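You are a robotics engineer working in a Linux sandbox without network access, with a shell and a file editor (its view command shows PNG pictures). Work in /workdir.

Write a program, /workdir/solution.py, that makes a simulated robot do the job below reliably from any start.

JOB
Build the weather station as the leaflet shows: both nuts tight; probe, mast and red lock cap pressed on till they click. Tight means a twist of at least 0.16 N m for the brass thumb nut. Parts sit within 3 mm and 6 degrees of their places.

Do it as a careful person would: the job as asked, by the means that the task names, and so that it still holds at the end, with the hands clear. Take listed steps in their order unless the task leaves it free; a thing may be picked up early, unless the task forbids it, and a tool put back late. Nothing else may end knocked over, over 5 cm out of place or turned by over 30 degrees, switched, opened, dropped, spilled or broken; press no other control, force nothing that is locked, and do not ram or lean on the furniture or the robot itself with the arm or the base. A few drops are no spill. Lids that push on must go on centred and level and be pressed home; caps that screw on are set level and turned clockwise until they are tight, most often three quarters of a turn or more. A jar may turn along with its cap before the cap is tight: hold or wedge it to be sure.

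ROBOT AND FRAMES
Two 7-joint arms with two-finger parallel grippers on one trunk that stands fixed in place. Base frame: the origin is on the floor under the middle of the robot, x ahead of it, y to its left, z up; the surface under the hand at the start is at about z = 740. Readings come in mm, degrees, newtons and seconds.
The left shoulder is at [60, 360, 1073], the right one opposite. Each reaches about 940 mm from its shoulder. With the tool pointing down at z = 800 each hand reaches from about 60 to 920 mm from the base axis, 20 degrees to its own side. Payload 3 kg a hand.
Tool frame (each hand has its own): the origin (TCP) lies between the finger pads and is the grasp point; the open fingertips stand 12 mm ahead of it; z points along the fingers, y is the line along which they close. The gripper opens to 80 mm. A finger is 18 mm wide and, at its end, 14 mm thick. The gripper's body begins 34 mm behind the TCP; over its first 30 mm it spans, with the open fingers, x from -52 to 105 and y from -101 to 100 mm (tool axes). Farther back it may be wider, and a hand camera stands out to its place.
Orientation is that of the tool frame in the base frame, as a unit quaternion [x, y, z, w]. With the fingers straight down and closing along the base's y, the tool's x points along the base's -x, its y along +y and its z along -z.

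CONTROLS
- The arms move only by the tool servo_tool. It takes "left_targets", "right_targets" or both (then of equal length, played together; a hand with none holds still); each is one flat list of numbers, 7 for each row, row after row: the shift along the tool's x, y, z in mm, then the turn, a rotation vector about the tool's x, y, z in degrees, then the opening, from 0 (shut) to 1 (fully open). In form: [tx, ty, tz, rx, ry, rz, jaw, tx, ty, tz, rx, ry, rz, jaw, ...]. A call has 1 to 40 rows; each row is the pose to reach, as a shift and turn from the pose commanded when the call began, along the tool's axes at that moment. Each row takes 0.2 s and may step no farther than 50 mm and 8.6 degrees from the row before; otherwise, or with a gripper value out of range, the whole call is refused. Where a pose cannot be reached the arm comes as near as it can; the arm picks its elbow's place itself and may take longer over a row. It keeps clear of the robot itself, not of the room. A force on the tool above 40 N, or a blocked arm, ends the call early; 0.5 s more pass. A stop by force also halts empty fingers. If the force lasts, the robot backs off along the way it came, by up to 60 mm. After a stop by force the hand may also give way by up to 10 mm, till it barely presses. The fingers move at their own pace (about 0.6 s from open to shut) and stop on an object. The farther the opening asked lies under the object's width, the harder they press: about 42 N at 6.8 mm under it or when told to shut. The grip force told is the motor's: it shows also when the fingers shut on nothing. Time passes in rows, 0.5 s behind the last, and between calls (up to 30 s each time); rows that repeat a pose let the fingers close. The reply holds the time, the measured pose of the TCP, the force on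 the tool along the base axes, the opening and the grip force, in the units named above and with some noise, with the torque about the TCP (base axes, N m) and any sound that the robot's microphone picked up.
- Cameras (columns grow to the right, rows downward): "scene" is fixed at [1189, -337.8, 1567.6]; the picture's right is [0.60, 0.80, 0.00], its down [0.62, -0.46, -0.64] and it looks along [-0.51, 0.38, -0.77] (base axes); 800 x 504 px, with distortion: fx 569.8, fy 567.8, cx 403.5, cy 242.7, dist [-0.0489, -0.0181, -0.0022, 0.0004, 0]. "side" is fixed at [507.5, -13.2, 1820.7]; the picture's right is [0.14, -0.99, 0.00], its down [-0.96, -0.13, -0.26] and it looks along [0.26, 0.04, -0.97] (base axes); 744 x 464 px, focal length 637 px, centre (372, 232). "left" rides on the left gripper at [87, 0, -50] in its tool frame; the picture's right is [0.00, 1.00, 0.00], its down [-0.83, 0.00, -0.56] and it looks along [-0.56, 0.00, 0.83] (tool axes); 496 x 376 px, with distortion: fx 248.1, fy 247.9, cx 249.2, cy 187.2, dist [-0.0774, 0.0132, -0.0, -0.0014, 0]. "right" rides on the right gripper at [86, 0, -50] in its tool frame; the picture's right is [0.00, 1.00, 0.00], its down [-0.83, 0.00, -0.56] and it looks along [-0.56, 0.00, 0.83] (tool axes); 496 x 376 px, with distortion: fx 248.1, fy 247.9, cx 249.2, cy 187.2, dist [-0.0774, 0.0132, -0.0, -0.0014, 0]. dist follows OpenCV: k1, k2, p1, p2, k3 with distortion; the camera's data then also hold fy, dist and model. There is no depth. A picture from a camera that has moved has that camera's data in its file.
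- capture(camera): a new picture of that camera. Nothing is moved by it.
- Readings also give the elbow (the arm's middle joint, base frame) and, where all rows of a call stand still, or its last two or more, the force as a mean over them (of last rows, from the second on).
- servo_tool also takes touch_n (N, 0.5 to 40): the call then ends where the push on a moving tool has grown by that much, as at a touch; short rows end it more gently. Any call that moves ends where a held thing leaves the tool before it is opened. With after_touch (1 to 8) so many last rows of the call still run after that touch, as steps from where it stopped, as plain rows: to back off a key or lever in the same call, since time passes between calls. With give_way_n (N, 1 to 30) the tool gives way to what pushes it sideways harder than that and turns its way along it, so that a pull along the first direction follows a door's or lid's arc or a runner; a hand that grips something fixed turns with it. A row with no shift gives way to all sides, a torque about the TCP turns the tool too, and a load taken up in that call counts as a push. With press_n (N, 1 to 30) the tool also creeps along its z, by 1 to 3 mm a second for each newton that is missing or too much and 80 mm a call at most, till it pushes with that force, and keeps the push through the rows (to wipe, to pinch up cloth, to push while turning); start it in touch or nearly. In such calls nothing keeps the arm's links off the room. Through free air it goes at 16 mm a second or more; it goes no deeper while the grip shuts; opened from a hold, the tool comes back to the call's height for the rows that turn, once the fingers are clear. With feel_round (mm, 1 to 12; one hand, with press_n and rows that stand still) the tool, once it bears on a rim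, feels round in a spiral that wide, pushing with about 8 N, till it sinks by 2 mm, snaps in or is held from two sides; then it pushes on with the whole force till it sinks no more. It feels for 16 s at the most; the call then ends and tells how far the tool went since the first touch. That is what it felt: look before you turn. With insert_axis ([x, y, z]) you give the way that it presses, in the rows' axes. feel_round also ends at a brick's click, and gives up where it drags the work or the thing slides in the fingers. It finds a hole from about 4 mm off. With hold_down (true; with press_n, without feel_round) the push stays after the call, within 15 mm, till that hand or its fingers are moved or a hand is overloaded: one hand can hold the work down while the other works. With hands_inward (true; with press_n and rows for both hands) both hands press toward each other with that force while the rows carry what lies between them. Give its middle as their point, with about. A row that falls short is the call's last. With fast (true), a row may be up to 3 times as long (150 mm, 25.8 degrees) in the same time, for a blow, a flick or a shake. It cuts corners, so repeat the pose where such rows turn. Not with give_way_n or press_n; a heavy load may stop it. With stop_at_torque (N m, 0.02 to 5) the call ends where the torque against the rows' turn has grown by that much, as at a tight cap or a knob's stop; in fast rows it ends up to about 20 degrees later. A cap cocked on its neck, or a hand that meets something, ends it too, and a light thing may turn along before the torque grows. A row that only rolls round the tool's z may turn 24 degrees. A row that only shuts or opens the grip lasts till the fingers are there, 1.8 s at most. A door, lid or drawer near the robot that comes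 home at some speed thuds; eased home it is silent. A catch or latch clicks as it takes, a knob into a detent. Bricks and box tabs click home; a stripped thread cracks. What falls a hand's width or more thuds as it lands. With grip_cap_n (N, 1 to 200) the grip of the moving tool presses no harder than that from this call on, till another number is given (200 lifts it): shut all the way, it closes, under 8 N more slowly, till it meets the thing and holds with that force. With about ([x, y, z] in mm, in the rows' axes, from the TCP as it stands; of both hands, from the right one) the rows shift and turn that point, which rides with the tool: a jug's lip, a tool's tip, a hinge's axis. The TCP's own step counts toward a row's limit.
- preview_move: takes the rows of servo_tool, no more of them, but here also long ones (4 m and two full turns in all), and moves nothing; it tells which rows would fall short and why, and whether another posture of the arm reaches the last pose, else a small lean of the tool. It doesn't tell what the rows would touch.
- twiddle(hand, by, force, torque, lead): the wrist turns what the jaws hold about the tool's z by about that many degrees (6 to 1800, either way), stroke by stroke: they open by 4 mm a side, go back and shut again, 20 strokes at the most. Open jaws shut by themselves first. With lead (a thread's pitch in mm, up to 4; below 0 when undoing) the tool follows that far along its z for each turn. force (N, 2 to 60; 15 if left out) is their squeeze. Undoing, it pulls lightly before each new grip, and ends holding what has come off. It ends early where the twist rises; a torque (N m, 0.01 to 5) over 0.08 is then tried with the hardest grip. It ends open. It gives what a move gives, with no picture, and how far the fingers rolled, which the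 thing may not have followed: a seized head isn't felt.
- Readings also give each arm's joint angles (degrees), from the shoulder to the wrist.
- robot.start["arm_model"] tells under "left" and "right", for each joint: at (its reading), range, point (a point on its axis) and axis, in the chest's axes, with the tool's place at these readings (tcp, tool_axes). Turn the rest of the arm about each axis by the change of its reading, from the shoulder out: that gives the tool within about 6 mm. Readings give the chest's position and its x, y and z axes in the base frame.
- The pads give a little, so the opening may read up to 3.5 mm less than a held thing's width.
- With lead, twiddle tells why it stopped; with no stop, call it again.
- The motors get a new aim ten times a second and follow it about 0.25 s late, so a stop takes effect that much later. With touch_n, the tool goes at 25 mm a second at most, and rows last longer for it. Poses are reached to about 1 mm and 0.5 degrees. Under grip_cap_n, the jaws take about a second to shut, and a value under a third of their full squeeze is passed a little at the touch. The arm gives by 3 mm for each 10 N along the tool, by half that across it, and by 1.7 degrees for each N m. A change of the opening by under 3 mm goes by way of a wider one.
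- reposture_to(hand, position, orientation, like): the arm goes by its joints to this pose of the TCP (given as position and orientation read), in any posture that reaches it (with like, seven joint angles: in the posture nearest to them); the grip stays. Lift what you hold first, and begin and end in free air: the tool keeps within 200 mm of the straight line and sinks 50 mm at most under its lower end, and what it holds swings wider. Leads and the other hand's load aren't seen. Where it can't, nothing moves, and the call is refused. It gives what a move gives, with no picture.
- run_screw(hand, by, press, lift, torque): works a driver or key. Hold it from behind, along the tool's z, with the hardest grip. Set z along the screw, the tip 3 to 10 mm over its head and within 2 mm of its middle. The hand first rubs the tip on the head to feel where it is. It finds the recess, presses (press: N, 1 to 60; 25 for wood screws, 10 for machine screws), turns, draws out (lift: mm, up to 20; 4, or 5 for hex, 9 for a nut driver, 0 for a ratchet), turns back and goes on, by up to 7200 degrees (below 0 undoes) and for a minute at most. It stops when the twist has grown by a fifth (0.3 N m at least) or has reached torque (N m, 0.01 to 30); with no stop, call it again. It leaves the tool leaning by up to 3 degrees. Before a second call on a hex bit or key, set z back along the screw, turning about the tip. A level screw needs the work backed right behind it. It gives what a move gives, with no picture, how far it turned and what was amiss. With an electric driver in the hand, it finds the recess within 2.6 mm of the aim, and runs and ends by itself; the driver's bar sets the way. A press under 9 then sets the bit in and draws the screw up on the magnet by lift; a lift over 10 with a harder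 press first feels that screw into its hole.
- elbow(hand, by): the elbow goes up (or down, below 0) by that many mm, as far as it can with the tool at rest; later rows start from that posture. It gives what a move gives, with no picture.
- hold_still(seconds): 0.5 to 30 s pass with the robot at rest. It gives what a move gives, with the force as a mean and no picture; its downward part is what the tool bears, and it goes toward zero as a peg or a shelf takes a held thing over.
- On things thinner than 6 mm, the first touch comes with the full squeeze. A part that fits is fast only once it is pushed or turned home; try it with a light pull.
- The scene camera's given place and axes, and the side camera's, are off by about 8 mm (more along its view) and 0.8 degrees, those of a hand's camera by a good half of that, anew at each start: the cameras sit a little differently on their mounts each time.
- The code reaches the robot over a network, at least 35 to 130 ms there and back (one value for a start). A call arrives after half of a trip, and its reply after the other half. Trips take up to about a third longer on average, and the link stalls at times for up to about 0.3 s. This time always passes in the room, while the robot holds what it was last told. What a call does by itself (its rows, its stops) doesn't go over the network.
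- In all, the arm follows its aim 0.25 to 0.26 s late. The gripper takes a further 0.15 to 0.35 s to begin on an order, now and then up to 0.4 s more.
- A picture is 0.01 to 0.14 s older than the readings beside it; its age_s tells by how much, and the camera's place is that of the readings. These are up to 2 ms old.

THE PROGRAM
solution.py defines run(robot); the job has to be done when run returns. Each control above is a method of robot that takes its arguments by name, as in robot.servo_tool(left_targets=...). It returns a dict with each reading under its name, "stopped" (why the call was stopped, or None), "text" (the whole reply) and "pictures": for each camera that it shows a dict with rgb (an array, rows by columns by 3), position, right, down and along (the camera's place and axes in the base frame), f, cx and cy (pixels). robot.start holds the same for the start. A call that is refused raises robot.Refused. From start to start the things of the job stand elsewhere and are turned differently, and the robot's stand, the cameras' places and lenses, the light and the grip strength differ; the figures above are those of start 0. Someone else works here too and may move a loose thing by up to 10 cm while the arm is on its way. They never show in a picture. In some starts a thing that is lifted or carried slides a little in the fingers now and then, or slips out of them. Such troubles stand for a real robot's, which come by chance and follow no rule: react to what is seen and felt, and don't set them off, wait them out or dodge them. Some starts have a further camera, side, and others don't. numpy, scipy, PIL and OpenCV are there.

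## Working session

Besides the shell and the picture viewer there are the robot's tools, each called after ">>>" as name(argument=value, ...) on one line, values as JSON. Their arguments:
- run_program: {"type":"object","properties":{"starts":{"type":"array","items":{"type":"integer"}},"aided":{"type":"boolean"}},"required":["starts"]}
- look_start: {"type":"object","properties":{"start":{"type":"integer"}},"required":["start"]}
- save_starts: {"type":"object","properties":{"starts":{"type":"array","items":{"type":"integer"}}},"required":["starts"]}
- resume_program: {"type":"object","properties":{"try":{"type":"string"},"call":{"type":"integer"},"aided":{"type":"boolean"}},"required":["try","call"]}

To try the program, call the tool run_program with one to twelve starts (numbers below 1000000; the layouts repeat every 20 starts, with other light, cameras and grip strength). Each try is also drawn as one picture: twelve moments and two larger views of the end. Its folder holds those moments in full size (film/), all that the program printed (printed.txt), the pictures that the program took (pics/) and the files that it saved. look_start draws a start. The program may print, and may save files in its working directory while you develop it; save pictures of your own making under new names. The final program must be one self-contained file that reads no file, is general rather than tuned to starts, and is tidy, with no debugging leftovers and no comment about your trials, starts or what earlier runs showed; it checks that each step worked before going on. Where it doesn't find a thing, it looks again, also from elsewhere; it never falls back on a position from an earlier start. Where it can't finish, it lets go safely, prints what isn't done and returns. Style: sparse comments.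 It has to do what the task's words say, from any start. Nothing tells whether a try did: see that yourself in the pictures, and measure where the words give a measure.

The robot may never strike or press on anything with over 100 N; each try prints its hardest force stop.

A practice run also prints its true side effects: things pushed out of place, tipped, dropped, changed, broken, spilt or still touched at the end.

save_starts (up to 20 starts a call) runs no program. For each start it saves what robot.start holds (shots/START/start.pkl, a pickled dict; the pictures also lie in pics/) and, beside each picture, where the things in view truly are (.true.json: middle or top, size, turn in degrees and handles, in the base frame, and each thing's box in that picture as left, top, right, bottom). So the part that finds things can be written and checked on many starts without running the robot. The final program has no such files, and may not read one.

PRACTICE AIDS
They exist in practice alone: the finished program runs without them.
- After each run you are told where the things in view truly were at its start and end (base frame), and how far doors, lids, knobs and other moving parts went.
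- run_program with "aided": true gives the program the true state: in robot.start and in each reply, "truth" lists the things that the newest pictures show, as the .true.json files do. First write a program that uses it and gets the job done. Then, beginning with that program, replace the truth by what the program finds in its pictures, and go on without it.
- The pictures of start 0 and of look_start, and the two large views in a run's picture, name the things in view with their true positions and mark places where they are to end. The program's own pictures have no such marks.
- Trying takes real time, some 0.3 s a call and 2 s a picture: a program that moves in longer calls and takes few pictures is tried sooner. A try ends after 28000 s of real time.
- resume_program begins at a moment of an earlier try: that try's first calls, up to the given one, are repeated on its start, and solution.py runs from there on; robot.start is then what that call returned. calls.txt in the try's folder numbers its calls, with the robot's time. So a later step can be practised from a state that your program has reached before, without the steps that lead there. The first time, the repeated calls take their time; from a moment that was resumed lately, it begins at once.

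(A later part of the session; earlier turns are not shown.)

```bash
cd /workdir && cat src/e_plan.py
```

```text
# ---------------------------------------------------------------- room to move

SIDE = 545.0    # the hands stay within this of the robot's middle, clear of the walls
PAD = 7.0       # the point of the pads that grips lies this far ahead of the TCP
Grip = collections.namedtuple('Grip', 'pose width')

# The pose is the tool's in the part's frame; the fingers open by spare, and may shut by slack, beyond the width.
Grasp = collections.namedtuple('Grasp', 'arm pose width spare slack', defaults=(OPEN_WIDE, 4))

# The part is taken, passed on at the meeting pose if there is one, and let go this high over its place.
Plan = collections.namedtuple('Plan', 'take meeting put place release')

# A part is fitted by its first grip; the others serve to pass it from hand to hand.
LOUVRE_GRIPS = [Grip(at(x, 0, 6 if x else 8), 58) for x in (0, -27, 27)]
GRIPS = {
    'plate': LOUVRE_GRIPS,
    'roof': LOUVRE_GRIPS,
    'nut': [Grip(at(z=8), 22.5), Grip(at(z=7), 22.5)],
    'probe': [Grip(at(z=33.5), 15), Grip(at(z=6), 15)],
    'mast': [Grip(at(z=33), 17.6), Grip(at(z=6), 17.6)],
    'bearing': [Grip(at(z=4.5), 22)],
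    'hub': [Grip(at(z=8), 51.5)],
    'cup': [Grip(at(z=8), 12), Grip(frame((46.5, -1.5, 7), (90, 0, 0)), 35.3)],
    'cap': [Grip(at(z=19), 15), Grip(at(z=3), 15)],
}
LEANS = range(-174, 181, 6)
STAND_OFF = 70.0


def way_out(tool):
    """Upwards, as far as the fingers on both sides allow."""
    return unit(across(UP, tool[:3, 1]))


class Room:
    """What the hands must keep clear of: the things, the ground, and the leaflet sloping up behind the kit."""

    def __init__(self, things, board=at(z=-1000), back=np.inf):
        self.cloud = np.vstack([np.zeros((0, 3))] + [thing.cloud() for thing in things])
        self.board = board
        self.back = back

    def near(self, pose, radius):
        return moved(inv(pose), self.cloud[((self.cloud - pose[:3, 3]) ** 2).sum(1) < radius ** 2])

    def over_ground(self, points):
        return points[:, 2] - ground(self.board, points)

    def for_fingers(self, tool, jaw):
        local = self.near(tool, 95)
        local[:, 1] = np.abs(local[:, 1]) - jaw / 2
        lowest = min(self.over_ground(moved(pose, FINGER.cloud)).min() for pose in finger_poses(tool, jaw))
        return min(FINGER.gap(local), lowest)

    def for_palm(self, arm, tool):
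        x, y, z = moved(tool, PALM.cloud[::3]).T
        height, wrist = z - self.board[2, 3], arm.wrist(tool)
        leaflet = np.maximum(self.back + 0.62 * height - x, np.abs(y - self.board[1, 3]) - 235)
        least = min(height.min(), wrist[2] - self.board[2, 3] - 70, SIDE - np.abs(y).max(), leaflet.min())
        if least < -2:
            return least
        return min(least, PALM.gap(self.near(tool, 260)), norm(self.near(at(*wrist), 110), axis=1).min(initial=110) - 70)

    def for_part(self, part, pose):
        return min(part.shape.gap(self.near(pose, part.shape.radius * 2 + 30)),
                   self.over_ground(moved(pose, part.shape.cloud)).min())

    def allows(self, arm, tool, jaw, margin, finger_margin=1.5):
        return self.for_fingers(tool, jaw) >= finger_margin and self.for_palm(arm, tool) >= margin

    def allows_lifting(self, arm, tool, jaw, margin, finger_margin=1.5, out=UP):
        return all(self.allows(arm, nudged(tool, out * min(up, 45) + UP * max(up - 45, 0)), jaw, margin, finger_margin)
                   for up in (0, 12, 28, 50, 80, 115, 150))

    def allows_passing(self, arm, tool, jaw):
        if arm.load and self.for_part(arm.load, tool @ arm.hold) < 12:
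            return False
        return self.allows(arm, tool, jaw, 14, 12)


def effort(arm, tool):
    aside = tool[:3, 2] @ unit(np.cross(UP, tool[:3, 3] - arm.shoulder))
    return ((max(arm.stretch(tool) - 690, 0) / 5) ** 2 + abs(arm.twist(tool) + 30 * arm.sign) / 15
            + (180 - tilt_of(tool)) / 4 + 10 * abs(aside))


def can_work(arm, tool, steepness):
    """Whether the arm can come down on the pose, its fingers sloping down that much and closing about level."""
    return (-tool[2, 2] > steepness and abs(tool[2, 1]) < 0.45
            and arm.reaches(tool) and arm.reaches(nudged(tool, 50 * UP)))


def lifts(tool):
    """Shifts of the tool, upwards but along its own axes, after which the pads still hold what they would have."""
    x, _, z = way_out(tool) @ tool[:3, :3]
    return [(lift, (round(x * lift, 1), 0, round(z * lift, 1))) for lift in (0, 1.5, 3, 4.5, 6) if z * lift > -4.7]


def pinched(points, askew):
    """The middle and width by which the pads get hold of the points, given in the tool's frame, or None.

    Askew, they touch at opposite corners, and turn the part in line as they shut.
    """
    x, y, z = points.T
    held = (np.abs(x) < 9) & (z > -6) & (z < 12)
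    if held.sum() < 15:
        return None
    low, high = y[held].min(), y[held].max()
    for beyond in ((np.abs(x - 10.5) < 1.5) & (np.abs(z - 3) < 9), (np.abs(x + 10.5) < 1.5) & (np.abs(z - 3) < 9),
                   (np.abs(x) < 9) & (np.abs(z - 13.5) < 1.5)):
        if y[beyond].min(initial=0) < low - 0.6 and y[beyond].max(initial=0) > high + 0.6:
            return None     # it would be squeezed out
    one, other = x[held & (y < low + 1)], x[held & (y > high - 1)]
    skew = max(one.min() - other.max(), other.min() - one.max())
    if 4.5 < high - low < (40 if askew else 64) and (skew > 0.25 * (high - low)) == askew:
        return (low + high) / 2, high - low
    return None


def free_spots(part, grasp, room, yaws=(0,)):
    """Yields poses, the roomiest first, to put the held part down in, lying as it does now."""
    points = moved(room.board, box(range(-400, 401, 25), range(-110, 111, 22), (0,)))
    tall = room.cloud[room.cloud[:, 2] > room.board[2, 3] + 40]
    space, headroom = (cKDTree(cloud[:, :2]).query(points[:, :2])[0] for cloud in (room.cloud, tall))
    space -= part.shape.radius
    worth = np.minimum(space, 40) + np.minimum(headroom, 150) / 2 - norm(points - part.position, axis=1) / 15
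    worth -= np.maximum(norm((points - grasp.arm.shoulder)[:, :2], axis=1) - 720, 0) / 3
    worth[space < 5] = -np.inf
    lying = nudged(part.pose, -np.r_[part.middle[:2], part.cloud()[:, 2].min()])
    while worth.max() > -np.inf:
        point = points[worth.argmax()]
        worth[norm(points - point, axis=1) < 40] = -np.inf
        for yaw in yaws:
            tool = at(*point, yaw) @ lying @ grasp.pose
            if (can_work(grasp.arm, tool, 0.5) and grasp.arm.stretch(tool) < 700
                    and room.allows_lifting(grasp.arm, nudged(tool, 3 * UP), grasp.width + grasp.spare, 2)):
                yield at(*point, yaw) @ lying


class Planner:
    """Finds the easiest way to take a part to one of the places; the first is preferred.

    Before and after are the rooms with and without the part; whim varies the choice after a failure.
    """

    def __init__(self, arms, part, places, before, after, whim=0):
        self.arms, self.part, self.places, self.before, self.after = arms, part, places, before, after
        self.grips = GRIPS[part.kind]
        self.yaws = (0, 180) if part.kind in (*LOUVRES, 'cup') else range(-180, 180, 15)
        chance = np.random.default_rng(whim)
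        self.luck = functools.cache(lambda *key: chance.uniform(0, 3 * whim))
        self.grasp = functools.cache(self.grasp)
        self.can_take = functools.cache(self.can_take)
        self.release_height = functools.cache(self.release_height)

    def plan(self):
        margins = (4,) if self.part.kind == 'plate' else (8, 3)
        for method, margin in itertools.product((self.direct, self.handover), margins):
            plan = method(margin)
            if plan:
                return plan
        return None

    def grasp(self, grip, yaw, lean, shift=(0, 0, 0)):
        return self.grips[grip].pose @ tool_pose((0, 0, 0), yaw, lean) @ at(z=-PAD) @ frame(shift)

    def headings(self, arm, pose, grip, lean, steepness):
        """The (cost, yaw) with which the arm gets at the part at that pose."""
        tools = ((yaw, pose @ self.grasp(grip, yaw, lean)) for yaw in self.yaws)
        return [(effort(arm, tool) + 40 * abs(tool[2, 1]) + self.luck(arm, grip, yaw, lean), yaw)
                for yaw, tool in tools if can_work(arm, tool, steepness)]

    def picks(self, arm, grip, lean):
        return [(cost + 2 * lift, yaw, shift) for cost, yaw in self.headings(arm, self.part.pose, grip, lean, 0.62)
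                for lift, shift in lifts(self.part.pose @ self.grasp(grip, yaw, lean))]

    def can_take(self, arm, grip, yaw, lean, shift, margin):
        tool = self.part.pose @ self.grasp(grip, yaw, lean, shift)
        width = self.grips[grip].width
        return (self.after.for_fingers(tool, width) >= 1.5 and self.before.for_fingers(tool, width + 3) >= 0
                and self.before.allows_lifting(arm, tool, width + OPEN_WIDE, margin, out=way_out(tool)))

    def release_height(self, arm, place, yaw, lean, shift, margin):
        """How far over its place the part has to be let go; only plates may slide down the rest of the way."""
        tool = self.places[place] @ self.grasp(0, yaw, lean, shift)
        for height in range(0, 70, 3) if self.part.kind == 'plate' else (0,):
            if self.after.allows_lifting(arm, nudged(tool, height * UP), self.grips[0].width + OPEN_SLIGHTLY, margin):
                return height
        return None

    def direct(self, margin):
        options = []
        for arm, lean in itertools.product(self.arms, LEANS):
            picks = self.picks(arm, 0, lean)
            for place, pose in enumerate(self.places if picks else ()):
                options += [(a + b + 8 * (lean < 0) + 30 * place, arm.side, arm, lean, shift, yaw, place, put_yaw)
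                            for b, put_yaw in self.headings(arm, pose, 0, lean, -0.15) for a, yaw, shift in picks
                            if (yaw - put_yaw) % PERIOD.get(self.part.kind, 15) == 0]
        for cost, _, arm, lean, shift, yaw, place, put_yaw in sorted(options):
            if self.can_take(arm, 0, yaw, lean, shift, margin):
                release = self.release_height(arm, place, put_yaw, lean, shift, margin)
                if release is not None:
                    grasp = Grasp(arm, self.grasp(0, yaw, lean, shift), self.grips[0].width)
                    say('direct', arm.side, 'lean', lean, 'lift', norm(shift), 'yaw', yaw, put_yaw, 'release', release, 'cost', cost)  # DEV
                    return Plan(grasp, None, grasp, self.places[place] @ at(yaw=put_yaw - yaw), release)
        return None

    def takes(self, arm, margin):
        """The easiest (cost, grasp) for picking the part up by one of its other grips."""
        options = sorted((cost, grip, yaw, lean, shift) for grip in range(1, len(self.grips)) for lean in LEANS[1::2]
                         for cost, yaw, shift in self.picks(arm, grip, lean))
        chosen = {}
        for cost, grip, yaw, lean, shift in options:
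            if len(chosen) < 16 and (grip, yaw // 60, lean) not in chosen and self.can_take(arm, grip, yaw, lean, shift, margin):
                chosen[grip, yaw // 60, lean] = cost, Grasp(arm, self.grasp(grip, yaw, lean, shift), self.grips[grip].width)
        return chosen.values()

    def puts(self, arm, margin):
        """The (cost, grasp, place, release) for fitting the part, the best for each grasp."""
        period = PERIOD.get(self.part.kind, 15)
        for lean, yaw in itertools.product(LEANS, (yaw for yaw in self.yaws if yaw % 90 == 0)):
            options = sorted((cost + 2 * lift, place, put_yaw, shift) for place, pose in enumerate(self.places)
                             for cost, put_yaw in self.headings(arm, pose, 0, lean, 0.5) if (yaw - put_yaw) % period == 0
                             for lift, shift in lifts(self.grasp(0, yaw, lean)))
            for cost, place, put_yaw, shift in options:
                release = self.release_height(arm, place, put_yaw, lean, shift, margin)
                if release is not None:
                    grasp = Grasp(arm, self.grasp(0, yaw, lean, shift), self.grips[0].width)
                    yield cost + release / 4, grasp, self.places[place] @ at(yaw=put_yaw - yaw), release
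                    break

    def hands_gap(self, take, put):
        if Room([Part(self.part.kind, at())]).for_fingers(put.pose, put.width + 3) < 0:
            return 0.0
        giver = Room(hand_parts(take.pose, take.width + OPEN_WIDE))
        return min(3 * giver.for_fingers(put.pose, put.width + OPEN_WIDE), PALM.gap(giver.near(put.pose, 260)))

    def handover(self, margin):
        turns = np.array([frame(turn=turn) for turn in Rotation.random(5000, random_state=0).as_rotvec(degrees=True)])

        @functools.cache
        def efforts(arm, pose):
            """Only fingers pointing down or towards the other hand will do; pointing ahead, the forearm may swing."""
            tools = at(670, 0, 880) @ turns @ np.reshape(pose, (4, 4))
            x, y, z = tools[:, :3, 2].T
            costs = np.full(len(turns), np.inf)
            for i in np.flatnonzero((z < 0.1) & (y * arm.sign < 0.1) & (np.abs(x) < 0.25)):
                if arm.reaches(tools[i]) and abs(arm.twist(tools[i])) < 120:
                    costs[i] = effort(arm, tools[i]) + ((180 - tilt_of(tools[i])) / 20) ** 2
            return costs

        options = []
        for giver, taker in (self.arms, self.arms[::-1]):
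            takes = self.takes(giver, margin)
            for (b, put, place, release), (a, take) in itertools.product(self.puts(taker, margin) if takes else (), takes):
                gap = self.hands_gap(take, put)
                if gap > 10:
                    costs = efforts(giver, tuple(take.pose.flat)) + efforts(taker, tuple(put.pose.flat))
                    options += [(a + b + costs[i] - gap, Plan(take, turns[i], put, place, release))
                                for i in np.argsort(costs)[:4] if np.isfinite(costs[i])]
        for cost, plan in sorted(options, key=lambda item: item[0])[:40]:
            meeting = self.meeting(plan)
            if meeting is not None:
                say('handover', plan.take.arm.side, 'cost', cost, 'gap', self.hands_gap(plan.take, plan.put), 'at', meeting[:3, 3], (meeting @ plan.take.pose)[:3, 2], (meeting @ plan.put.pose)[:3, 2])  # DEV
                return plan._replace(meeting=meeting)
        return None

    def meeting(self, plan):
        """The lowest place over the mat where both hands have room for the part, turned as planned."""
        for take, put in ((plan.take, plan.put), (plan.put, plan.take)):
            other = Room(hand_parts(plan.meeting @ take.pose, take.width + OPEN_WIDE))
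            for up in range(0, 200, 25):
                tool = nudged(plan.meeting @ put.pose @ at(z=-STAND_OFF), up * UP)
                if min(other.for_fingers(tool, put.width + OPEN_WIDE), PALM.gap(other.near(tool, 260))) < 15:
                    return None
        for height, ahead, aside in itertools.product(range(90, 300, 30), (-60, -95), (-170, 170, -240, 240, -90, 90, 0)):
            pose = nudged(plan.meeting, moved(self.after.board, np.array([aside, ahead, height])))
            tools = [(grasp.arm, pose @ grasp.pose @ at(z=-back))
                     for grasp in (plan.take, plan.put) for back in (0, STAND_OFF)]
            if (all(arm.reaches(tool) and arm.stretch(tool) < 690 for arm, tool in tools)
                    and self.after.for_part(self.part, pose) > 20
                    and all(self.after.allows_lifting(arm, tool, 80, 20, 20) for arm, tool in tools)):
                return pose
        return None

    def any_grasps(self):
        """Yields grasps across whatever of the part the fingers can get round, the best first."""
        large, cloud = self.part.kind in LOUVRES, self.part.cloud()
        centres = moved(self.part.pose, box((0, -20, 20, -36, 36), (0,), (6,)) if large else self.part.shape.middles[:3])
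        options = []
        for (i, centre), yaw, lean, bank in itertools.product(enumerate(centres), range(0, 360, 10),
                                                              range(-45, 46, 9), (0, -12, 12)):
            tool = tool_pose(centre, yaw, lean) @ frame(turn=(bank, 0, 0)) @ at(z=-PAD)
            options += [(effort(arm, tool) + abs(bank) + 3 * i + self.luck(arm, yaw), arm, tool)
                        for arm in self.arms if can_work(arm, tool, 0.62)]
        options.sort(key=lambda item: item[0])
        has_room = functools.cache(lambda i: self.after.for_palm(options[i][1], nudged(options[i][2], 4 * UP)) > -4)
        for spare, askew in ((OPEN_WIDE, False), (OPEN_WIDE, True), (OPEN_SLIGHTLY + 1, False)):
            for i, (_, arm, aim) in enumerate(options):
                points = moved(inv(aim), cloud)
                if not (pinched(points, askew) and has_room(i)):
                    continue
                for offset, (_, shift) in itertools.product((0, -4, 4, -8, 8), lifts(aim)[::2]):
                    shift = np.add(shift, (offset, 0, 0))
                    middle, width = pinched(points - shift, askew) or (0, 0)
                    tool = aim @ frame(shift + [0, middle, 0])
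                    if (width and arm.reaches(tool) and self.after.for_fingers(tool, width) >= 0.5
                            and self.after.allows_lifting(arm, tool, width + spare, 2, 0.5)):
                        yield Grasp(arm, inv(self.part.pose) @ tool, width, spare, width - 4 if askew else 4)
                        break

    def aside(self, room):
        """A plan that only takes the part to a free spot of the room, turned so that it can be fitted from there."""
        for grasp in itertools.islice(self.any_grasps(), 2):
            spots = list(itertools.islice(free_spots(self.part, grasp, room, (0, 60, -60, 120, -120, 180)), 10))
            for spot in spots:
                lying = Part(self.part.kind, tidy_pose(Part(self.part.kind, spot)))
                if Planner(self.arms, lying, self.places, room, room).plan():
                    say('aside', grasp.arm.side, grasp.width, spot[:3, 3])  # DEV
                    return Plan(grasp, None, None, spot, 0)
            if spots:
                say('aside', 'blind', grasp.arm.side, grasp.width, spots[0][:3, 3])  # DEV
                return Plan(grasp, None, None, spots[0], 0)
        return None


def station_grasp(arms, built, room, shift):
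    """The easiest grasp, in the foot's frame, for carrying the station by shift: by a rod, or by the clamped stack."""
    foot = built[0]
    levels = [part.position[2] - foot.position[2] for part in built if part.kind in LOUVRES]
    if any(part.kind == 'nut' for part in built):
        grips = [(Grip(at(x, 0, level + 5), 58), yaw) for level in levels for x in (0, -20, 20, -32, 32) for yaw in (0, 180)]
    else:
        height = np.clip(max(levels, default=0) + 25, ROD_TOP - 29, ROD_TOP - 4)
        grips = [(Grip(at(x, 0, height), 6), yaw) for x in RODS for yaw in (90, -90)]
    options = []
    for arm, (grip, yaw), lean in itertools.product(arms, grips, range(-66, 67, 6)):
        pose = grip.pose @ tool_pose((0, 0, 0), yaw, lean) @ at(z=-PAD)
        tools = [foot.pose @ pose, nudged(foot.pose @ pose, shift)]
        if all(can_work(arm, tool, 0.4) and arm.reaches(tool @ at(z=-55)) for tool in tools):
            cost = sum(effort(arm, tool) for tool in tools) + abs(grip.pose[0, 3]) - grip.pose[2, 3] / 4
            options.append((cost, tools, Grasp(arm, pose, grip.width, 20)))
    station = Room(built)
    for _, (here, there), grasp in sorted(options, key=lambda item: item[0]):
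        if all(space.allows_lifting(grasp.arm, tool, grasp.width + OPEN_WIDE, 4, out=-tool[:3, 2])
               for space, tool in ((station, here), (room, here), (room, there))):
            return grasp
    return None


def can_slide(foot, room, shift):
    """Whether the foot stays on the mat, and comes no closer to anything, if it goes straight by shift."""
    poses = [nudged(foot.pose, shift * s) for s in np.linspace(0, 1, int(norm(shift) / 10) + 2)]
    gaps = [foot.shape.gap(room.near(pose, 160)) for pose in poses]
    return min(gaps) > min(gaps[0] - 1, 7) and ground(room.board, moved(poses[-1], foot.shape.cloud)).min() == room.board[2, 3]
```

```bash
cd /workdir && cat src/f_job.py
```

```text
# ---------------------------------------------------------------- knowing where things are

def balance(rotor):
    """Poses the hub and its cups as they hang: the hub has play, and tips towards the cups until all three are in."""
    hub = rotor[0]
    pull = sum(unit(across(part.position - hub.position, UP)) for part in rotor)
    change = nudged(levelled(hub.pose), turn=4.7 * np.cross(UP, pull)) @ inv(hub.pose)
    for part in rotor:
        part.pose = change @ part.pose


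class Bench:
    """The arms, what is known of the parts, and the looking that keeps it up to date."""

    def __init__(self, robot):
        self.left, self.right = self.arms = [Arm(robot, side) for side in ('left', 'right')]
        self.board = at(0, 40, 745)
        self.back = 900.0
        self.loose = []         # parts still to be fitted
        self.holders = []
        self.built = []         # the foot, then what is on it
        self.berth = None       # where the station belongs while it stands aside

    @property
    def mat(self):
        return self.board[2, 3]

    def things(self, without=()):
        return [thing for thing in self.built + self.loose + self.holders if thing not in without]

    def room(self, without=(), extra=()):
        return Room(self.things(without) + list(extra), self.board, self.back)

    def last(self, kind):
        return [part for part in self.built if part.kind == kind][-1]

    def travel(self, arm, goal, jaw=None):
        """Crosses to the goal, rising only as far as the things on the way ask for, and comes down on it."""
        room = self.room([arm.load], [piece for other in self.arms if other is not arm and not other.resting()
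                                      for piece in hand_parts(other.pose, other.opening)])
        arm.resync()
        legs = [arm.line(*ends, 15) for ends in itertools.pairwise(arm.waypoints(goal))]
        way = sum(legs, [arm.aim])
        heights = [arm.aim[2, 3] if arm.load else max(arm.aim[2, 3], goal[2, 3])]
        for pose in way:
            heights.append(heights[-1])
            while heights[-1] < 1040 and not room.allows_passing(arm, at_height(pose, heights[-1]),
                                                                 max(arm.opening, jaw or 0)):
                heights[-1] += 12
        heights = (heights + heights[-1:] * 2)[3:]      # rise a little before it is needed
        corners = [at_height(pose, heights[i]) for i, pose in enumerate(way)
                   if i in (0, len(legs[0]), len(way) - 1) or heights[i - 1] != heights[i + 1]]
        step = 30 if arm.load else 45
        arrived = True
        if jaw and jaw > arm.jaw and not room.allows_passing(arm, arm.aim, jaw):
            arrived = arm.move(corners[0])
        poses = [arm.aim]
        for corner in corners + [goal]:
            if apart(corner, poses[-1]) > 0.01:
                leg = arm.line(poses[-1], corner, step)
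                poses += [poses[-1], *leg, corner] if abs(corner[2, 3] - poses[-1][2, 3]) > 20 else leg
        if not (arrived and arm.cross([arm.drawn_in(pose) for pose in poses[1:]] + [goal] * 2, jaw)):
            arm.unwind()
            raise Trouble(f'the {arm.side} hand was stopped on its way')

    def make_way_for(self, arm):
        for other in self.arms:
            if other is not arm and not other.resting():
                self.travel(other, other.rest)

    def view_of(self, arm, target, yaw=0, lean=0, distance=165):
        """Takes a picture of the point, from as near the given heading, lean and distance as can be done."""
        room = self.room([arm.load])
        for farther, more in sorted(itertools.product(range(0, 200, 20), (0, 10, 20, 30)), key=lambda x: x[0] + 8 * x[1]):
            pose = tool_pose(target, yaw, lean + more)
            pose = pose @ frame(-arm.camera.mount[:3, 3] - (distance + farther) * arm.camera.mount[:3, 2])
            if (arm.reaches(pose) and arm.stretch(pose) < 705 and room.allows_lifting(arm, pose, 80, 20, 20)
                    and room.allows_passing(arm, pose, 80)):
                self.make_way_for(arm)
                self.travel(arm, pose, None if arm.load else 80)
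                return arm.look()
        return None

    def views_of(self, target, distance, arm=None):
        """Pictures of the point from up to three sides."""
        arm = arm or (self.left if target[1] > 0 else self.right)
        views = [self.view_of(arm, target, yaw * arm.sign, lean, distance) for yaw, lean in ((-95, -8), (-20, -8), (60, 0))]
        return [view for view in views if view]

    def gather(self, views, known, strictness):
        """Adds to known whatever else of the kit the views show."""
        for kind, count in COUNT.items():
            missing = count - sum(part.kind == kind for part in known)
            if missing:
                things = known + [holder_of(part) for part in known if part.kind in HOLDERS]
                rest = frame((0, 0, self.mat + HOLDER_HEIGHT.get(kind, 0)), (0, 2 * (kind == 'cup'), 0))
                found = find(views, kind, rest, (760, 50), (150, 520), things, missing)
                known += [part for score, part in found[:missing] if score > SURE[kind] * strictness]
                say('gather', kind, [(round(s, 2), p.position.round(1)) for s, p in found])  # DEV

    def survey_side(self, arm, places, rise):
        """Finds the parts on the arm's side and calibrates its camera on them; returns views and (likeness, part)."""
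        self.make_way_for(arm)
        views, parts = [], []
        for x, y in itertools.product((690, 640, 740), places):
            self.travel(arm, tool_pose((x, y * arm.sign, 950)), 80)
            views.insert(0, arm.look())
            self.gather(views[:1], parts, 1.15)
            own = [part for part in parts if part.position[1] * arm.sign > 100]
            if len(views) > 1 and len(own) > 2:
                break
        else:
            raise Trouble(f'the kit is not in view of the {arm.side} hand')
        self.loose = self.loose + parts
        self.back = max(part.cloud()[:, 0].max() for part in self.loose) + 56
        middle = np.r_[np.mean([part.position[:2] for part in own], 0) * [0.99, 0.85], self.mat + 12]
        for yaw, lean in ((45, 0), (-20, 22), (-85, 0)):
            views.append(self.view_of(arm, middle, yaw * arm.sign, lean, 170))
        views = [view for view in views if view]
        self.board = nudged(self.board, calibrate(arm.camera, views, parts, rise) * UP)
        say('calibrated', arm.side, arm.camera.fix, self.mat)  # DEV
        for part in parts:
            hunt(views, [part], lattice(8), parts)
            fit(views, [Body([part], FLAT * 3)], parts)
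        say('  refined', [(p.kind, round(likeness(views, [p], parts) or 0, 2)) for p in parts])  # DEV
        return views, [(likeness(views, [part], parts) or 0, part) for part in parts]

    def survey(self):
        self.loose = []
        left_views, left_parts = self.survey_side(self.left, (110, 300), 8)
        right_views, right_parts = self.survey_side(self.right, (60, 250), 0)
        views = (left_views + right_views)[::-1]
        known = self.loose = []
        for score, part in sorted(left_parts + right_parts, key=lambda item: -item[0]):
            if (score > SURE[part.kind] and not overlaps(part, known)
                    and sum(other.kind == part.kind for other in known) < COUNT[part.kind]):
                known.append(part)
        self.gather(views, known, 1)
        for x, y in itertools.product((720, 830), (-130, 100, -320, 330)):
            if len(known) < sum(COUNT.values()):
                self.gather(self.views_of((x, y, self.mat + 12), 200), known, 1)
        for kind, count in COUNT.items():
            if sum(part.kind == kind for part in known) < count:
                raise Trouble(f'could not find every {kind}')
        self.built = [part for part in known if part.kind == 'foot']
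        self.loose = [part for part in known if part.kind != 'foot']
        self.back = max(part.cloud()[:, 0].max() for part in known) + 60
        foot = self.built[0]
        foot.pose = foot.pose @ at(yaw=180 * (wrap(yaw_of(foot.pose)) > 0))
        board = Part('board', foot.pose @ at(0, -35), BOARD)
        hunt(views, [board], lattice(24, 2), known, (-2, -1, 0, 1, 2))
        fit(views, [Body([board], FLAT * 2)], known)
        self.board = board.pose
        for part in self.loose:
            if part.kind not in PERIOD:
                part.pose = at(*part.position, yaw_of(self.board))
        self.holders = [holder_of(part) for part in known if part.kind in HOLDERS]
        say('board', (inv(foot.pose) @ board.pose)[:3, 3], yaw_of(inv(foot.pose) @ board.pose), likeness(views, [board], known))  # DEV
        say('survey', [(p.kind, p.position.round(1), round(yaw_of(p.pose), 1)) for p in known])  # DEV

    def track(self, views, parts, span=6, yaws=(-4, -2, 0, 2, 4), steady=False):
        """Refits parts that should be about where they were; False, and no change, if they are not."""
        before = [part.pose for part in parts]
        things = self.things(parts)
        turns = parts[0].kind in PERIOD or tilt_of(parts[0].pose) > 5
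        trials = []
        for search in (False, True):
            if search:
                hunt(views, parts, lattice(span), things, yaws if turns else (0,))
            fit(views, [Body(parts, FLAT * 2 if turns and (search or not steady) else SLIDE * 2)], things)
            trials.append((likeness(views, parts, things) or 0, [part.pose for part in parts]))
            for part, pose in zip(parts, before):
                part.pose = pose
        score, poses = trials[1] if trials[1][0] > trials[0][0] + (0.08 if steady else 0.03) else trials[0]
        say('track', parts[0].kind, len(parts), [round(t[0], 2) for t in trials], poses[0][:3, 3] - before[0][:3, 3], round(wrap(yaw_of(poses[0] @ inv(before[0]))), 2))  # DEV
        if score < SURE[parts[0].kind]:
            return False
        for part, pose in zip(parts, poses):
            part.pose = pose
        return True

    def track_station(self, views, steady=False, added=()):
        parts = self.built + [part for part in added if part not in self.built]
        if likeness(views, parts, self.things()) is None:
            return True
        rotor = [part for part in parts if part.kind in ROTOR]
        if rotor:
            balance(rotor)
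        found = self.track(views, parts, steady=steady)
        span = 180 if len(rotor) > 1 else 60
        if rotor and self.track(views, rotor, 0, range(-span, span, 4), steady=True):
            fit(views, [Body(rotor, FREE * [0.5, 0.5, 0.5, 0.4 * len(rotor), 0.4 * len(rotor), 1.5])], self.things())
            say('rotor', round(likeness(views, rotor, self.things()) or 0, 2), rotor[0].position, rotor[0].pose[:3, 2] * 57.3, round(yaw_of(rotor[0].pose) - yaw_of(parts[0].pose), 1))  # DEV
        return found

    def station_top(self):
        return np.r_[self.built[0].position[:2], max(part.position[2] for part in self.built) + 12]

    def find_station(self, arm):
        views = self.views_of(self.station_top(), 220, arm)
        things, before = self.things(self.built), [part.pose for part in self.built]
        rough = [view.without([*things, Part('board', self.board, BOARD_RIM)]).blurred() for view in views]
        trials = []
        for span, turn in ((21, 12), (120, 88)):
            hunt(rough, self.built, lattice(span, 3), things, range(-turn, turn + 1, 4))
            self.track(views, self.built, 3)
            trials.append((likeness(views, self.built, things) or 0, [part.pose for part in self.built]))
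            for part, pose in zip(self.built, before):
                part.pose = pose
        score, poses = max(trials, key=lambda trial: trial[0])
        if score < SURE['foot']:
            raise Trouble('the station is not to be seen')
        for part, pose in zip(self.built, poses):
            part.pose = pose

    def search(self, part, guess, seats, entry, enough):
        """Looks for a part that has gone astray: about where it was last known, then all over the mat.

        It ends early at a sighting whose likeness is enough.
        """
        kind, last = part.kind, np.r_[part.middle[:2], self.mat]
        self.loose = [other for other in self.loose if other is not part]
        sweep = moved(self.board, box(range(-440, 441, 220), (-90, 90), (0,)))
        middles = sorted([last, self.station_top(), *sweep],
                         key=lambda point: norm((point - last)[:2]) - 90 * (point[2] > self.mat + 1))
        best = 0.22, None
        for middle in middles:
            on_station = middle[2] > self.mat + 1
            views = self.views_of(middle, 180 if on_station else 220)
            if not self.track_station(views) and on_station:
                self.find_station(self.left)
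            for other in self.loose:
                if views and norm((other.position - middle)[:2]) < 140:
                    self.track(views, [other], 12, range(-15, 16, 3), steady=True)
            things = self.things()
            shelves = [np.r_[middle[:2], top.position[2] + 13] for top in self.built
                       if on_station and (top is self.built[-1] or top.kind in ('foot', 'roof', 'hub'))]
            score, found = find_fallen(views, kind, middle[:2], 150, self.board, things, [guess], shelves)
            say('search', kind, middle, round(score, 2), found and found.middle)  # DEV
            if on_station:
                threaded = find_threaded(views, kind, seats(), entry, self.board, things)
                say('threaded', round(threaded[0], 2), threaded[1].position, tilt_of(threaded[1].pose))  # DEV
                if threaded[0] > max(score, SURE[kind] + 0.05):
                    best = threaded
                    break
            if score > 0.17:
                self.loose.append(found)
                views += self.views_of(found.middle, 150)
                self.loose.pop()
                score, found = find_fallen(views, kind, found.middle[:2], 24, self.board, things, [found.pose])
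                say('close', kind, round(score, 2), found and found.middle, found and found.pose[:3, 2])  # DEV
                best = max(best, (score, found), key=lambda item: item[0])
                if score > enough:
                    break
        if not best[1]:
            raise Stuck(f'a {kind} is lost')
        part.pose = best[1].pose
        self.loose.append(part)
```

```bash
cd /workdir && cat src/g_build.py src/z_dev.py
```

```text
# ---------------------------------------------------------------- the job

LOUVRE_PITCH = 17.0
STACK_BASE = 30.0
THREAD = 6.0        # how far a nut runs down, at 1 mm a turn


def is_seated(part, seat):
    offset = inv(seat) @ part.pose
    return (norm(offset[:3, 3]) < 2.8 and tilt_of(offset) < 7
            and (part.kind not in PERIOD or abs(wrap(yaw_of(offset), PERIOD[part.kind])) < 7))


class Builder(Bench):
    def close_on(self, grasp, part):
        arm = grasp.arm
        arm.grip(0)
        if not -grasp.slack < arm.opening - grasp.width < 2:
            raise Trouble(f'the {part.kind} is not between the fingers')
        hold, planned = inv(arm.pose) @ part.pose, inv(grasp.pose)
        hold[:3, :3], hold[1, 3] = planned[:3, :3], planned[1, 3]
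        arm.load, arm.hold, arm.width = part, hold, arm.opening
        say('hold', hold[:3, 3], 'planned', planned[:3, 3])  # DEV

    def pick(self, grasp, part):
        arm = grasp.arm
        out = way_out(part.pose @ grasp.pose)
        self.make_way_for(arm)
        self.travel(arm, nudged(part.pose @ grasp.pose, 45 * out), min(grasp.width + grasp.spare, 80))
        if not self.track([arm.look()], [part], 9):
            raise Trouble(f'the {part.kind} is not where it was')
        goal = part.pose @ grasp.pose
        if not arm.approach(goal, touch_n=8) and arm.pose[2, 3] > goal[2, 3] + 2:
            raise Trouble(f'the fingers met something above the {part.kind}')
        arm.trim(goal, 1.0)
        self.close_on(grasp, part)
        if not arm.shift(30 * UP, step=10):
            raise Trouble(f'the {part.kind} did not come up')

    def put_down(self, arm, pose):
        self.make_way_for(arm)
        self.travel(arm, nudged(pose, 25 * UP) @ inv(arm.hold))
        self.check_hold(arm, arm.look())
        arm.settle(nudged(pose, 15 * UP) @ inv(arm.hold))
        arm.approach(nudged(pose, -UP) @ inv(arm.hold), step=5, touch_n=3)
        if arm.load.kind in HOLDERS and arm.load.position[2] > pose[2, 3] + 4:
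            arm.feel_in(8)
        arm.let_go()
        arm.shift(45 * UP)

    def resting_place(self, arm, home):
        """Where the load came from, if the hand still fits there, else a free spot."""
        part, room = arm.load, self.room([arm.load])
        grasp = Grasp(arm, inv(arm.hold), arm.width, OPEN_SLIGHTLY + 1)
        poses = [part.pose, tool_pose(part.position, yaw_of(self.board)) @ arm.hold]
        if home is not None:
            if can_work(arm, home @ grasp.pose, 0.5) and room.allows(arm, home @ grasp.pose, arm.width + 3, 0, -0.5):
                return home
            poses.insert(0, home)
        for pose in poses:
            for spot in free_spots(Part(part.kind, pose), grasp, room, range(0, 360, 45)):
                return spot
        raise Stuck(f'there is no room to put the {part.kind} down')

    def free_hands(self, home=None):
        for arm in self.arms:
            if arm.load:
                arm.grip(0)
                self.put_down(arm, self.resting_place(arm, home))
            elif arm.jaw == 0:
                arm.let_go()

    def check_hold(self, arm, view):
        """Measures how the load sits in the fingers: as it was gripped, slid down, or swung about the pads."""
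        part, pads = arm.load, view.tool @ frame((0, 0, PAD), (90, 0, 0))
        closing = pads[:3, 2]
        sight, down = unit(across(part.middle - view.eye, closing)), unit(across(-UP, closing))
        swing = np.r_[np.radians(np.cross(closing, part.position - pads[:3, 3])), closing]
        slides, swings = np.arange(0, 10, 0.5), np.arange(-60, 61)
        lopsided = abs(np.cross(part.middle - pads[:3, 3], closing)[2]) > 10
        trials = []
        for doubt, way, shifts, turns in ((0, np.cross(closing, sight), np.arange(-1.5, 2, 0.5), (0,)),
                                          (0.03, down, (-0.4, 0, 0.4), swings) if lopsided else (0.04, down, slides, (0,)),
                                          (0.14, down, slides, range(-24, 25, 2))):
            part.pose = view.tool @ arm.hold
            hunt([view], [part], box(shifts, (-0.5, 0, 0.5), (0,)) @ [way, closing, UP], yaws=turns, pivot=pads)
            body = Body([part], [*np.c_[[sight * 0.3, way, closing * 0.4], np.zeros((3, 3))], swing * (len(turns) > 1)])
            fit([view], [body])
            score = likeness([view], [part], by_colour=False) or 0
            trials.append((score - doubt, nudged(part.pose, -0.3 * body.travel[0] * sight)))   # range is not measured
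        score, pose = max(trials, key=lambda trial: trial[0])
        say('check_hold', [round(t[0], 2) for t in trials], (inv(view.tool) @ pose - arm.hold)[:3, 3], turn_of(inv(view.tool) @ pose @ inv(arm.hold)))  # DEV
        if score > 0.2:
            arm.hold = inv(view.tool) @ pose
        part.pose = view.tool @ arm.hold

    def pass_on(self, plan, part):
        giver, taker = plan.take.arm, plan.put.arm
        self.travel(giver, plan.meeting @ plan.take.pose)
        self.check_hold(giver, giver.look())
        if apart(giver.hold, inv(plan.take.pose)) > 15:
            raise Trouble(f'the {part.kind} has shifted in the fingers')
        stand_off = part.pose @ plan.put.pose @ at(z=-STAND_OFF)
        self.travel(taker, stand_off, plan.put.width + OPEN_WIDE)
        view, fingers = taker.look(), hand_parts(giver.pose, giver.opening)[1:]
        hunt([view], [part], lattice(4) @ view.pose[:3, :3].T, fingers)
        fit([view], [Body([part], FREE * [1, 1, 1, 1.5, 1.5, 1.5])], fingers)
        say('passing', likeness([view], [part], fingers), (inv(giver.pose @ giver.hold) @ part.pose)[:3, 3], turn_of(inv(giver.pose @ giver.hold) @ part.pose))  # DEV
        goal = part.pose @ plan.put.pose
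        try:
            if not taker.approach(goal, touch_n=6):
                raise Trouble('the hands did not meet as planned')
            taker.trim(goal, 1.0)
            self.close_on(plan.put, part)
        except Trouble:
            taker.grip(plan.put.width + OPEN_WIDE)
            taker.move(stand_off)
            raise
        giver.load = None
        giver.grip(plan.take.width + OPEN_WIDE)
        giver.move(giver.aim @ at(z=-STAND_OFF), step=20)
        self.make_way_for(taker)

    def lower(self, arm, seat):
        """Lets the load down on the seat, feeling for the way in where it catches; True once it is home."""
        part = arm.load
        clicking = part.kind in CLICKING

        def height():
            say('height', round(part.position[2] - seat[2, 3], 1), 'off', part.position[:2] - seat[:2, 3], arm.clicked)  # DEV
            return part.position[2] - seat[2, 3]

        arm.clicked = False
        for _ in range(4):
            arm.shift((-0.5 - height()) * UP, step=5, touch_n=4)
            if height() > 1.5:
                arm.feel_in(20 if clicking else 8)
            if height() < 1.5 or arm.clicked:
                break
        if clicking and height() < 3.5:
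            for force in (20, 28):
                if not arm.clicked:
                    arm.push(force)
            if not arm.clicked:
                arm.clicked = not arm.shift(6 * UP, step=2, touch_n=3)      # unheard, but it holds against a pull
        return arm.clicked and height() < 6 if clicking else height() < 1.5

    def insert(self, plan, seat, entry):
        """Brings the load over seat() and fits it; entry is the height at which the two first meet."""
        arm, part = plan.put.arm, plan.put.arm.load

        def over(height):
            return nudged(levelled(seat()), height * UP)

        for attempt in range(4):
            self.travel(arm, arm.drawn_in(over(entry + 22) @ inv(arm.hold)))
            view = arm.look()
            self.check_hold(arm, view)
            if not self.track_station([view], steady=not attempt):
                self.find_station(arm)
                continue
            first, last = (over(height) @ inv(arm.hold) for height in (entry + 3, plan.release))
            if not (arm.reaches(first) and self.room([part]).allows(arm, last, arm.opening, -1, -1)):
                break
            arm.settle(first)
            if self.lower(arm, over(plan.release)):
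                dragged = across(part.position - seat()[:3, 3], UP)
                for other in self.built if norm(dragged) > 4 else ():
                    other.pose = nudged(other.pose, dragged)
                return
            if not arm.shift((over(entry + 15)[2, 3] - part.position[2]) * UP, step=5, touch_n=8):
                arm.let_go()        # jammed; pulling harder would take the station apart
                arm.shift(45 * UP)
                break
            if attempt == 1:
                self.find_station(arm)
        raise Trouble(f'the {part.kind} does not go on')

    def square_rotor(self, arm):
        """Turns the rotor, by the cup just fitted, back in line with the foot."""
        rotor = [part for part in self.built if part.kind in ROTOR]
        axis, error = at(*rotor[0].position), wrap(yaw_of(arm.load.pose) - yaw_of(self.built[0].pose), 120)
        turns = [axis @ at(yaw=-error * s) @ inv(axis) for s in np.linspace(0, 1, int(abs(error) / 4) + 2)[1:]]
        room = self.room([arm.load, *rotor])
        if abs(error) > 3 and all(arm.reaches(turn @ arm.aim) and room.allows(arm, turn @ arm.aim, 20, 3) for turn in turns):
            arm.follow([turn @ arm.aim for turn in turns + turns[-1:]])
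            for part in rotor:
                part.pose = turns[-1] @ part.pose

    def confirm(self, arm, part, seat):
        """Whether a picture shows the part, just let go, sitting on seat()."""
        arm.shift(50 * UP, step=20, pause=2)
        views = [arm.look()]
        for _ in range(2):
            part.pose = seat()
            self.track_station(views, added=[part])
            things = self.things([part])
            fit(views, [Body([part], np.diag([1, 1, 0.7, 1, 1, 2 * (part.kind in PERIOD)]))], things)
            score = likeness(views, [part], things) or 0
            say('placed', part.kind, round(score, 2), (inv(seat()) @ part.pose)[:3, 3], round(tilt_of(part.pose), 1), round(yaw_of(inv(seat()) @ part.pose), 1))  # DEV
            if score > 0.65 * SURE[part.kind] and is_seated(part, seat()):
                return True
            if len(views) == 1:
                views = self.views_of(part.middle, 150, arm)
        return False

    def carry_station(self, shift):
        grasp = station_grasp(self.arms, self.built, self.room(self.built), shift)
        if not grasp:
            raise Trouble('there is no way to grip the station')
        arm, foot = grasp.arm, self.built[0]
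        say('carry', shift, arm.side, grasp.pose[:3, 3], round(180 - tilt_of(grasp.pose)))  # DEV
        self.make_way_for(arm)
        self.travel(arm, foot.pose @ grasp.pose @ at(z=-55), grasp.width + grasp.spare)
        if not self.track_station([arm.look()]):
            raise Trouble('the station is not where it was')
        if not arm.approach(foot.pose @ grasp.pose, touch_n=8):
            arm.move(arm.aim @ at(z=-40), step=20)
            raise Trouble('the fingers met something above the station')
        arm.grip(0)
        start = arm.pose[:3, 3]
        if arm.shift(10 * UP, step=4) and arm.shift(shift, step=8):
            arm.shift(-10 * UP, step=3, pause=2)
        arm.grip(grasp.width + grasp.spare)
        for part in self.built:
            part.pose = nudged(part.pose, across(arm.pose[:3, 3] - start, UP))
        arm.move(arm.aim @ at(z=-55), step=20, pause=3)
        if not self.track([arm.look()], self.built, 10):
            self.find_station(arm)

    def make_room(self, part):
        """Carries the station away from a part that it keeps the hands from; False if that would not help."""
        foot, room = self.built[0], self.room(self.built)
        shifts = []
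        for heading in range(0, 360, 30):
            ways = [length * at(yaw=heading)[:3, 0] for length in range(20, 170, 10)]
            shifts += list(itertools.takewhile(lambda way: can_slide(foot, room, way), ways))[-1:]
        for shift in sorted(shifts, key=lambda way: -norm((foot.position + way - part.middle)[:2]))[:7]:
            after = self.room([part, *self.built], shifted(self.built, shift))
            if (next(Planner(self.arms, part, [], after, after).any_grasps(), None)
                    and station_grasp(self.arms, self.built, room, shift)):
                self.berth = foot.position if self.berth is None else self.berth
                self.carry_station(shift)
                return True
        return False

    def way_back(self):
        return across(self.berth - self.built[0].position, UP)

    def return_station(self):
        if self.berth is not None and can_slide(self.built[0], self.room(self.built), self.way_back()):
            self.carry_station(self.way_back())
            if norm(self.way_back()) < 12:
                self.berth = None

    def choose(self, kind, seats, whim):
        """The nearest part of the kind that there is a plan for, to fit it or to move it out of its corner."""
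        parts = sorted((part for part in self.loose if part.kind == kind),
                       key=lambda part: (tilt_of(part.pose) > 20, norm((part.position - seats[0][:3, 3])[:2])))
        keep_free = []
        if self.berth is not None:
            keep_free = shifted(self.built, self.way_back()) + shifted(self.built[:1], self.way_back() / 2)
            seats = [nudged(seat, self.way_back()) for seat in seats]
        for part in parts:
            say('\n=== plan', kind, part.position, round(tilt_of(part.pose)))  # DEV
            planner = Planner(self.arms, part, seats, self.room(), self.room([part]), whim)
            plan = (not keep_free and planner.plan()) or planner.aside(self.room([part], keep_free))
            if plan:
                return part, plan
        return parts[0], None

    def mount(self, kind, base, places, entry):
        """Fits a part of the kind on one of the places of base, picking up after any mishap; returns the part."""
        def seats():
            return [base.pose @ place for place in places]

        def seat():
            return base.pose @ chosen

        part = home = None
        cornered = False
        self.left.clicked = self.right.clicked = False
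        for failures in range(12):
            try:
                if part:
                    self.free_hands(home)
                    self.search(part, home, seats, entry, 0.5 if cornered or failures % 4 == 3 else 0.27)
                    fast = kind not in CLICKING or self.left.clicked or self.right.clicked
                    if fast and any(is_seated(part, pose) for pose in seats()):
                        break
                part, plan = self.choose(kind, [levelled(pose) for pose in seats()], failures)
                home = part.pose
                if not plan:
                    if not self.make_room(part):
                        if cornered:
                            raise Stuck(f'there is no way to grip the {kind}')
                        cornered = True     # or it was a mistaken sighting
                    continue
                chosen = levelled(inv(base.pose) @ plan.place)
                self.pick(plan.take, part)
                if not plan.put:
                    home = plan.place
                    self.put_down(plan.take.arm, home)
                    self.return_station()
                    continue
                if plan.meeting is not None:
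                    self.pass_on(plan, part)
                self.insert(plan, seat, entry)
                if kind == 'cup':
                    self.square_rotor(plan.put.arm)
                plan.put.arm.let_go()
                if self.confirm(plan.put.arm, part, seat):
                    break
                if kind in CLICKING:        # the click vouches for it where the pictures do not
                    part.pose = seat()
                    break
            except Trouble as trouble:
                print('Trying again:', trouble)
                say('TROUBLE', trouble)  # DEV
        else:
            raise Stuck(f'the {kind} could not be fitted')
        if kind != 'cup':
            part.pose = levelled(part.pose)
        self.loose.remove(part)
        self.built.append(part)
        return part

    def tighten(self, nut):
        """Runs the nut down with a light grip, then turns it with a hard one until it resists well over 0.16 N m."""
        arm = self.left
        down = self.last('roof').position[2] + 12

        def stroke_start():
            pose = tool_pose(nut.position + (GRIPS['nut'][0].pose[2, 3] + PAD) * UP)
            return pose @ at(yaw=-120 - arm.twist(pose))

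        self.make_way_for(arm)
        self.travel(arm, nudged(stroke_start(), 45 * UP), 30)
        if not self.track_station([arm.look()]):
            raise Trouble('the station is not where it was')
        running, torque, stops = True, 0.25, 0
        for stroke in range(30):
            if not arm.approach(stroke_start(), **({} if stroke else {'touch_n': 6})):
                raise Trouble('the fingers did not get round the nut')
            arm.grip(19 if running else 0)
            if not 18 < arm.opening < 24:
                raise Trouble('the nut is not between the fingers')
            if running:
                running = arm.roll(238, stop_at_torque=0.1, give_way_n=1.5)
            elif not arm.roll(50, 2, stop_at_torque=torque):
                stops += 'torque' in arm.stopped
            else:       # the fingers slid before they reached the torque, or the nut is not down yet
                torque, running = max(torque - 0.03, 0.175), abs(arm.moment[2]) < 0.06
            turned = arm.twist(arm.pose) + 120
            say('stroke', stroke, turned, running, torque, stops)  # DEV
            shift = (arm.pose[:3, 3] - nut.position) * [0.4, 0.4, 0]
            for part in self.built:
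                part.pose = nudged(part.pose, shift)
            nut.pose = at_height(nut.pose, max(nut.position[2] - turned / 360, down))
            arm.grip(30)
            if stops == 2:
                break
            arm.roll(-120 - arm.twist(arm.aim))
        else:
            raise Stuck('a nut does not come tight')
        rod = at(min(RODS, key=lambda x: norm(moved(self.built[0].pose, np.array([x, 0, 0])) - nut.position)))
        if not self.confirm(arm, nut, lambda: at_height(self.built[0].pose @ rod, down)):
            raise Trouble('a nut is not down on the roof')

    def draw_foot_near(self):
        """Carries the foot towards the robot, so that a hand pointing straight down reaches both rods."""
        foot, room = self.built[0], self.room(self.built)
        far_rod, distance = foot.pose @ tool_pose((SPAN, 0, ROD_TOP), 90), 0
        while (self.left.stretch(at(-distance) @ far_rod) > (660 if distance < 30 else 700 if distance < 42 else 712)
               and can_slide(foot, room, np.array([-distance - 2, 0, 0]))):
            distance += 2
        if distance:
            self.carry_station(np.array([-distance, 0, 0]))

    def persist(self, step, *arguments):
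        for tries_left in (2, 1, 0):
            try:
                return step(*arguments)
            except Trouble as trouble:
                if not tries_left:
                    raise
                print('Trying again:', trouble)
                say('TROUBLE', trouble)  # DEV
                self.free_hands()
                if self.built:
                    self.find_station(self.left)

    def build(self):
        """Does the job, and yields the name of each step once it is done."""
        self.persist(self.survey)
        self.persist(self.draw_foot_near)
        foot = self.built[0]
        self.mount('probe', foot, [at(z=28)], 12)
        yield 'probe'
        for i, kind in enumerate(['plate'] * 5 + ['roof']):
            height = STACK_BASE + i * LOUVRE_PITCH
            self.mount(kind, foot, [at(z=height)], ROD_TOP - height)
            yield kind
        for x in RODS:
            self.persist(self.tighten, self.mount('nut', foot, [at(x, 0, height + 12 + THREAD)], 6))
            yield 'nut'
        mast = self.mount('mast', self.last('roof'), [at(z=12)], 10)
        yield 'mast'
        self.mount('bearing', mast, [at(z=41.5)], 28.5)
        yield 'bearing'
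        hub = self.mount('hub', mast, [at(z=48.5, yaw=yaw_of(foot.pose) - yaw_of(mast.pose))], 21.5)
        yield 'hub'
        sockets = [at(yaw=angle) @ at(SOCKET_RADIUS, 0, 12) for angle in THIRDS]
        while sockets:
            sockets.sort(key=lambda socket: (hub.pose @ socket)[:2, 3] @ (0.3, -1))     # the right hand's side last
            cup = self.mount('cup', hub, sockets, 10)
            sockets = [socket for socket in sockets if apart(hub.pose @ socket, cup.pose) > 60]
            yield 'cup'
        self.mount('cap', hub, [at(z=12.5)], 9)
        yield 'cap'

    def stand_clear(self):
        for step in [self.free_hands] * 2 + [functools.partial(self.travel, arm, arm.rest) for arm in self.arms]:
            try:
                step()
            except (Trouble, Stuck) as trouble:
                print('While standing clear:', trouble)


def run(robot):
    builder = Builder(robot)
    to_do = collections.Counter(COUNT) - collections.Counter(['foot'])
    try:
        for kind in builder.build():
            to_do[kind] -= 1
            say('DONE', kind)  # DEV
    except (Trouble, Stuck) as trouble:
        print('Stopped:', trouble)
    builder.stand_clear()
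    left = ', '.join(f'{count} x {kind}' for kind, count in to_do.items() if count)
    print(f'Not done: {left}' if left else 'The weather station is built.')


# DEVBLOCK
np.set_printoptions(precision=2, suppress=True, linewidth=250)
LOG = []
def out(*a):
    if not BUILDER or not hasattr(BUILDER[0].left.robot, 'capture'): return print(*a)
    if not LOG: LOG.append(open('log.txt', 'w'))
    print(*a, file=LOG[0], flush=True)
def say(*a): out(*[(f'{x:.2f}' if isinstance(x, float) else str(x)).replace('np.float64', '').replace('array', '') for x in a])
def log(arm, tag, goal, n, options):
    r = arm.reply
    extra = [l for l in r['text'].split('\n') if not l.startswith(('left_', 'right_', 'chest', 'time_s', 'left joints', 'right joints'))]
    extra = [e.split(';')[0].replace('the force on the tool changed by as much as was asked', 'TOUCH').replace('stopped in row ', '#').replace('it sank and bears again, or is held from two sides', 'SANK').replace('the %s tool went since the first touch' % arm.side, 'went').replace(' (%s hand)' % arm.side, '') if tag != 'twiddle' else e for e in extra]
    extra = [e for e in extra if not e.startswith("stops so far")]
    extra = [e for e in extra if not e.startswith(('held still', 'the force is'))]
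    o = ' '.join(f'{k[:5]}={v}' for k, v in options.items() if k != 'insert_axis')
    f1 = lambda v: '[' + ' '.join(f'{x:.1f}' for x in v) + ']'
    out(f"  {r['time_s']:.1f} {arm.side[0]} {n} {o} {f1(arm.pose[:3, 3])} e{f1(arm.pose[:3, 3] - goal[:3, 3])} r{norm(turn_of(inv(goal) @ arm.pose)):.1f} F{f1(arm.force)} Mz{arm.moment[2]:.2f} op{arm.opening} el{r[arm.side + '_elbow'][1]:.0f}", 'q' + ','.join(f'{x:.0f}' for x in r.get(arm.side + '_joint angles', [])), *extra)
KEPT = []
def keep(arm, view, drift, reply):
    KEPT.append(1)
    say('  pic', len(KEPT), arm.side, 'drift', drift)
    if BUILDER:
        import pickle
        b = BUILDER[0]
        pickle.dump(dict(truth=reply.get('truth'), side=arm.side, fix=arm.camera.fix, mount=arm.camera.mount, grey=arm.camera.grey, opening=arm.opening, mat=b.mat, board=b.board, back=b.back, given=view.given, built=[(p.kind, p.pose) for p in b.built], loose=[(p.kind, p.pose) for p in b.loose], holders=[([k for k in HOLDERS if HOLDERS[k] is p.shape][0], p.pose) for p in b.holders if p.kind == 'holder'], load=arm.load and (arm.load.kind, arm.hold)), open(f'state{len(KEPT):03d}.pkl', 'wb'))
BUILDER = []
_init = Builder.__init__
def _init2(self, robot):
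    _init(self, robot); BUILDER.append(self)
Builder.__init__ = _init2
```

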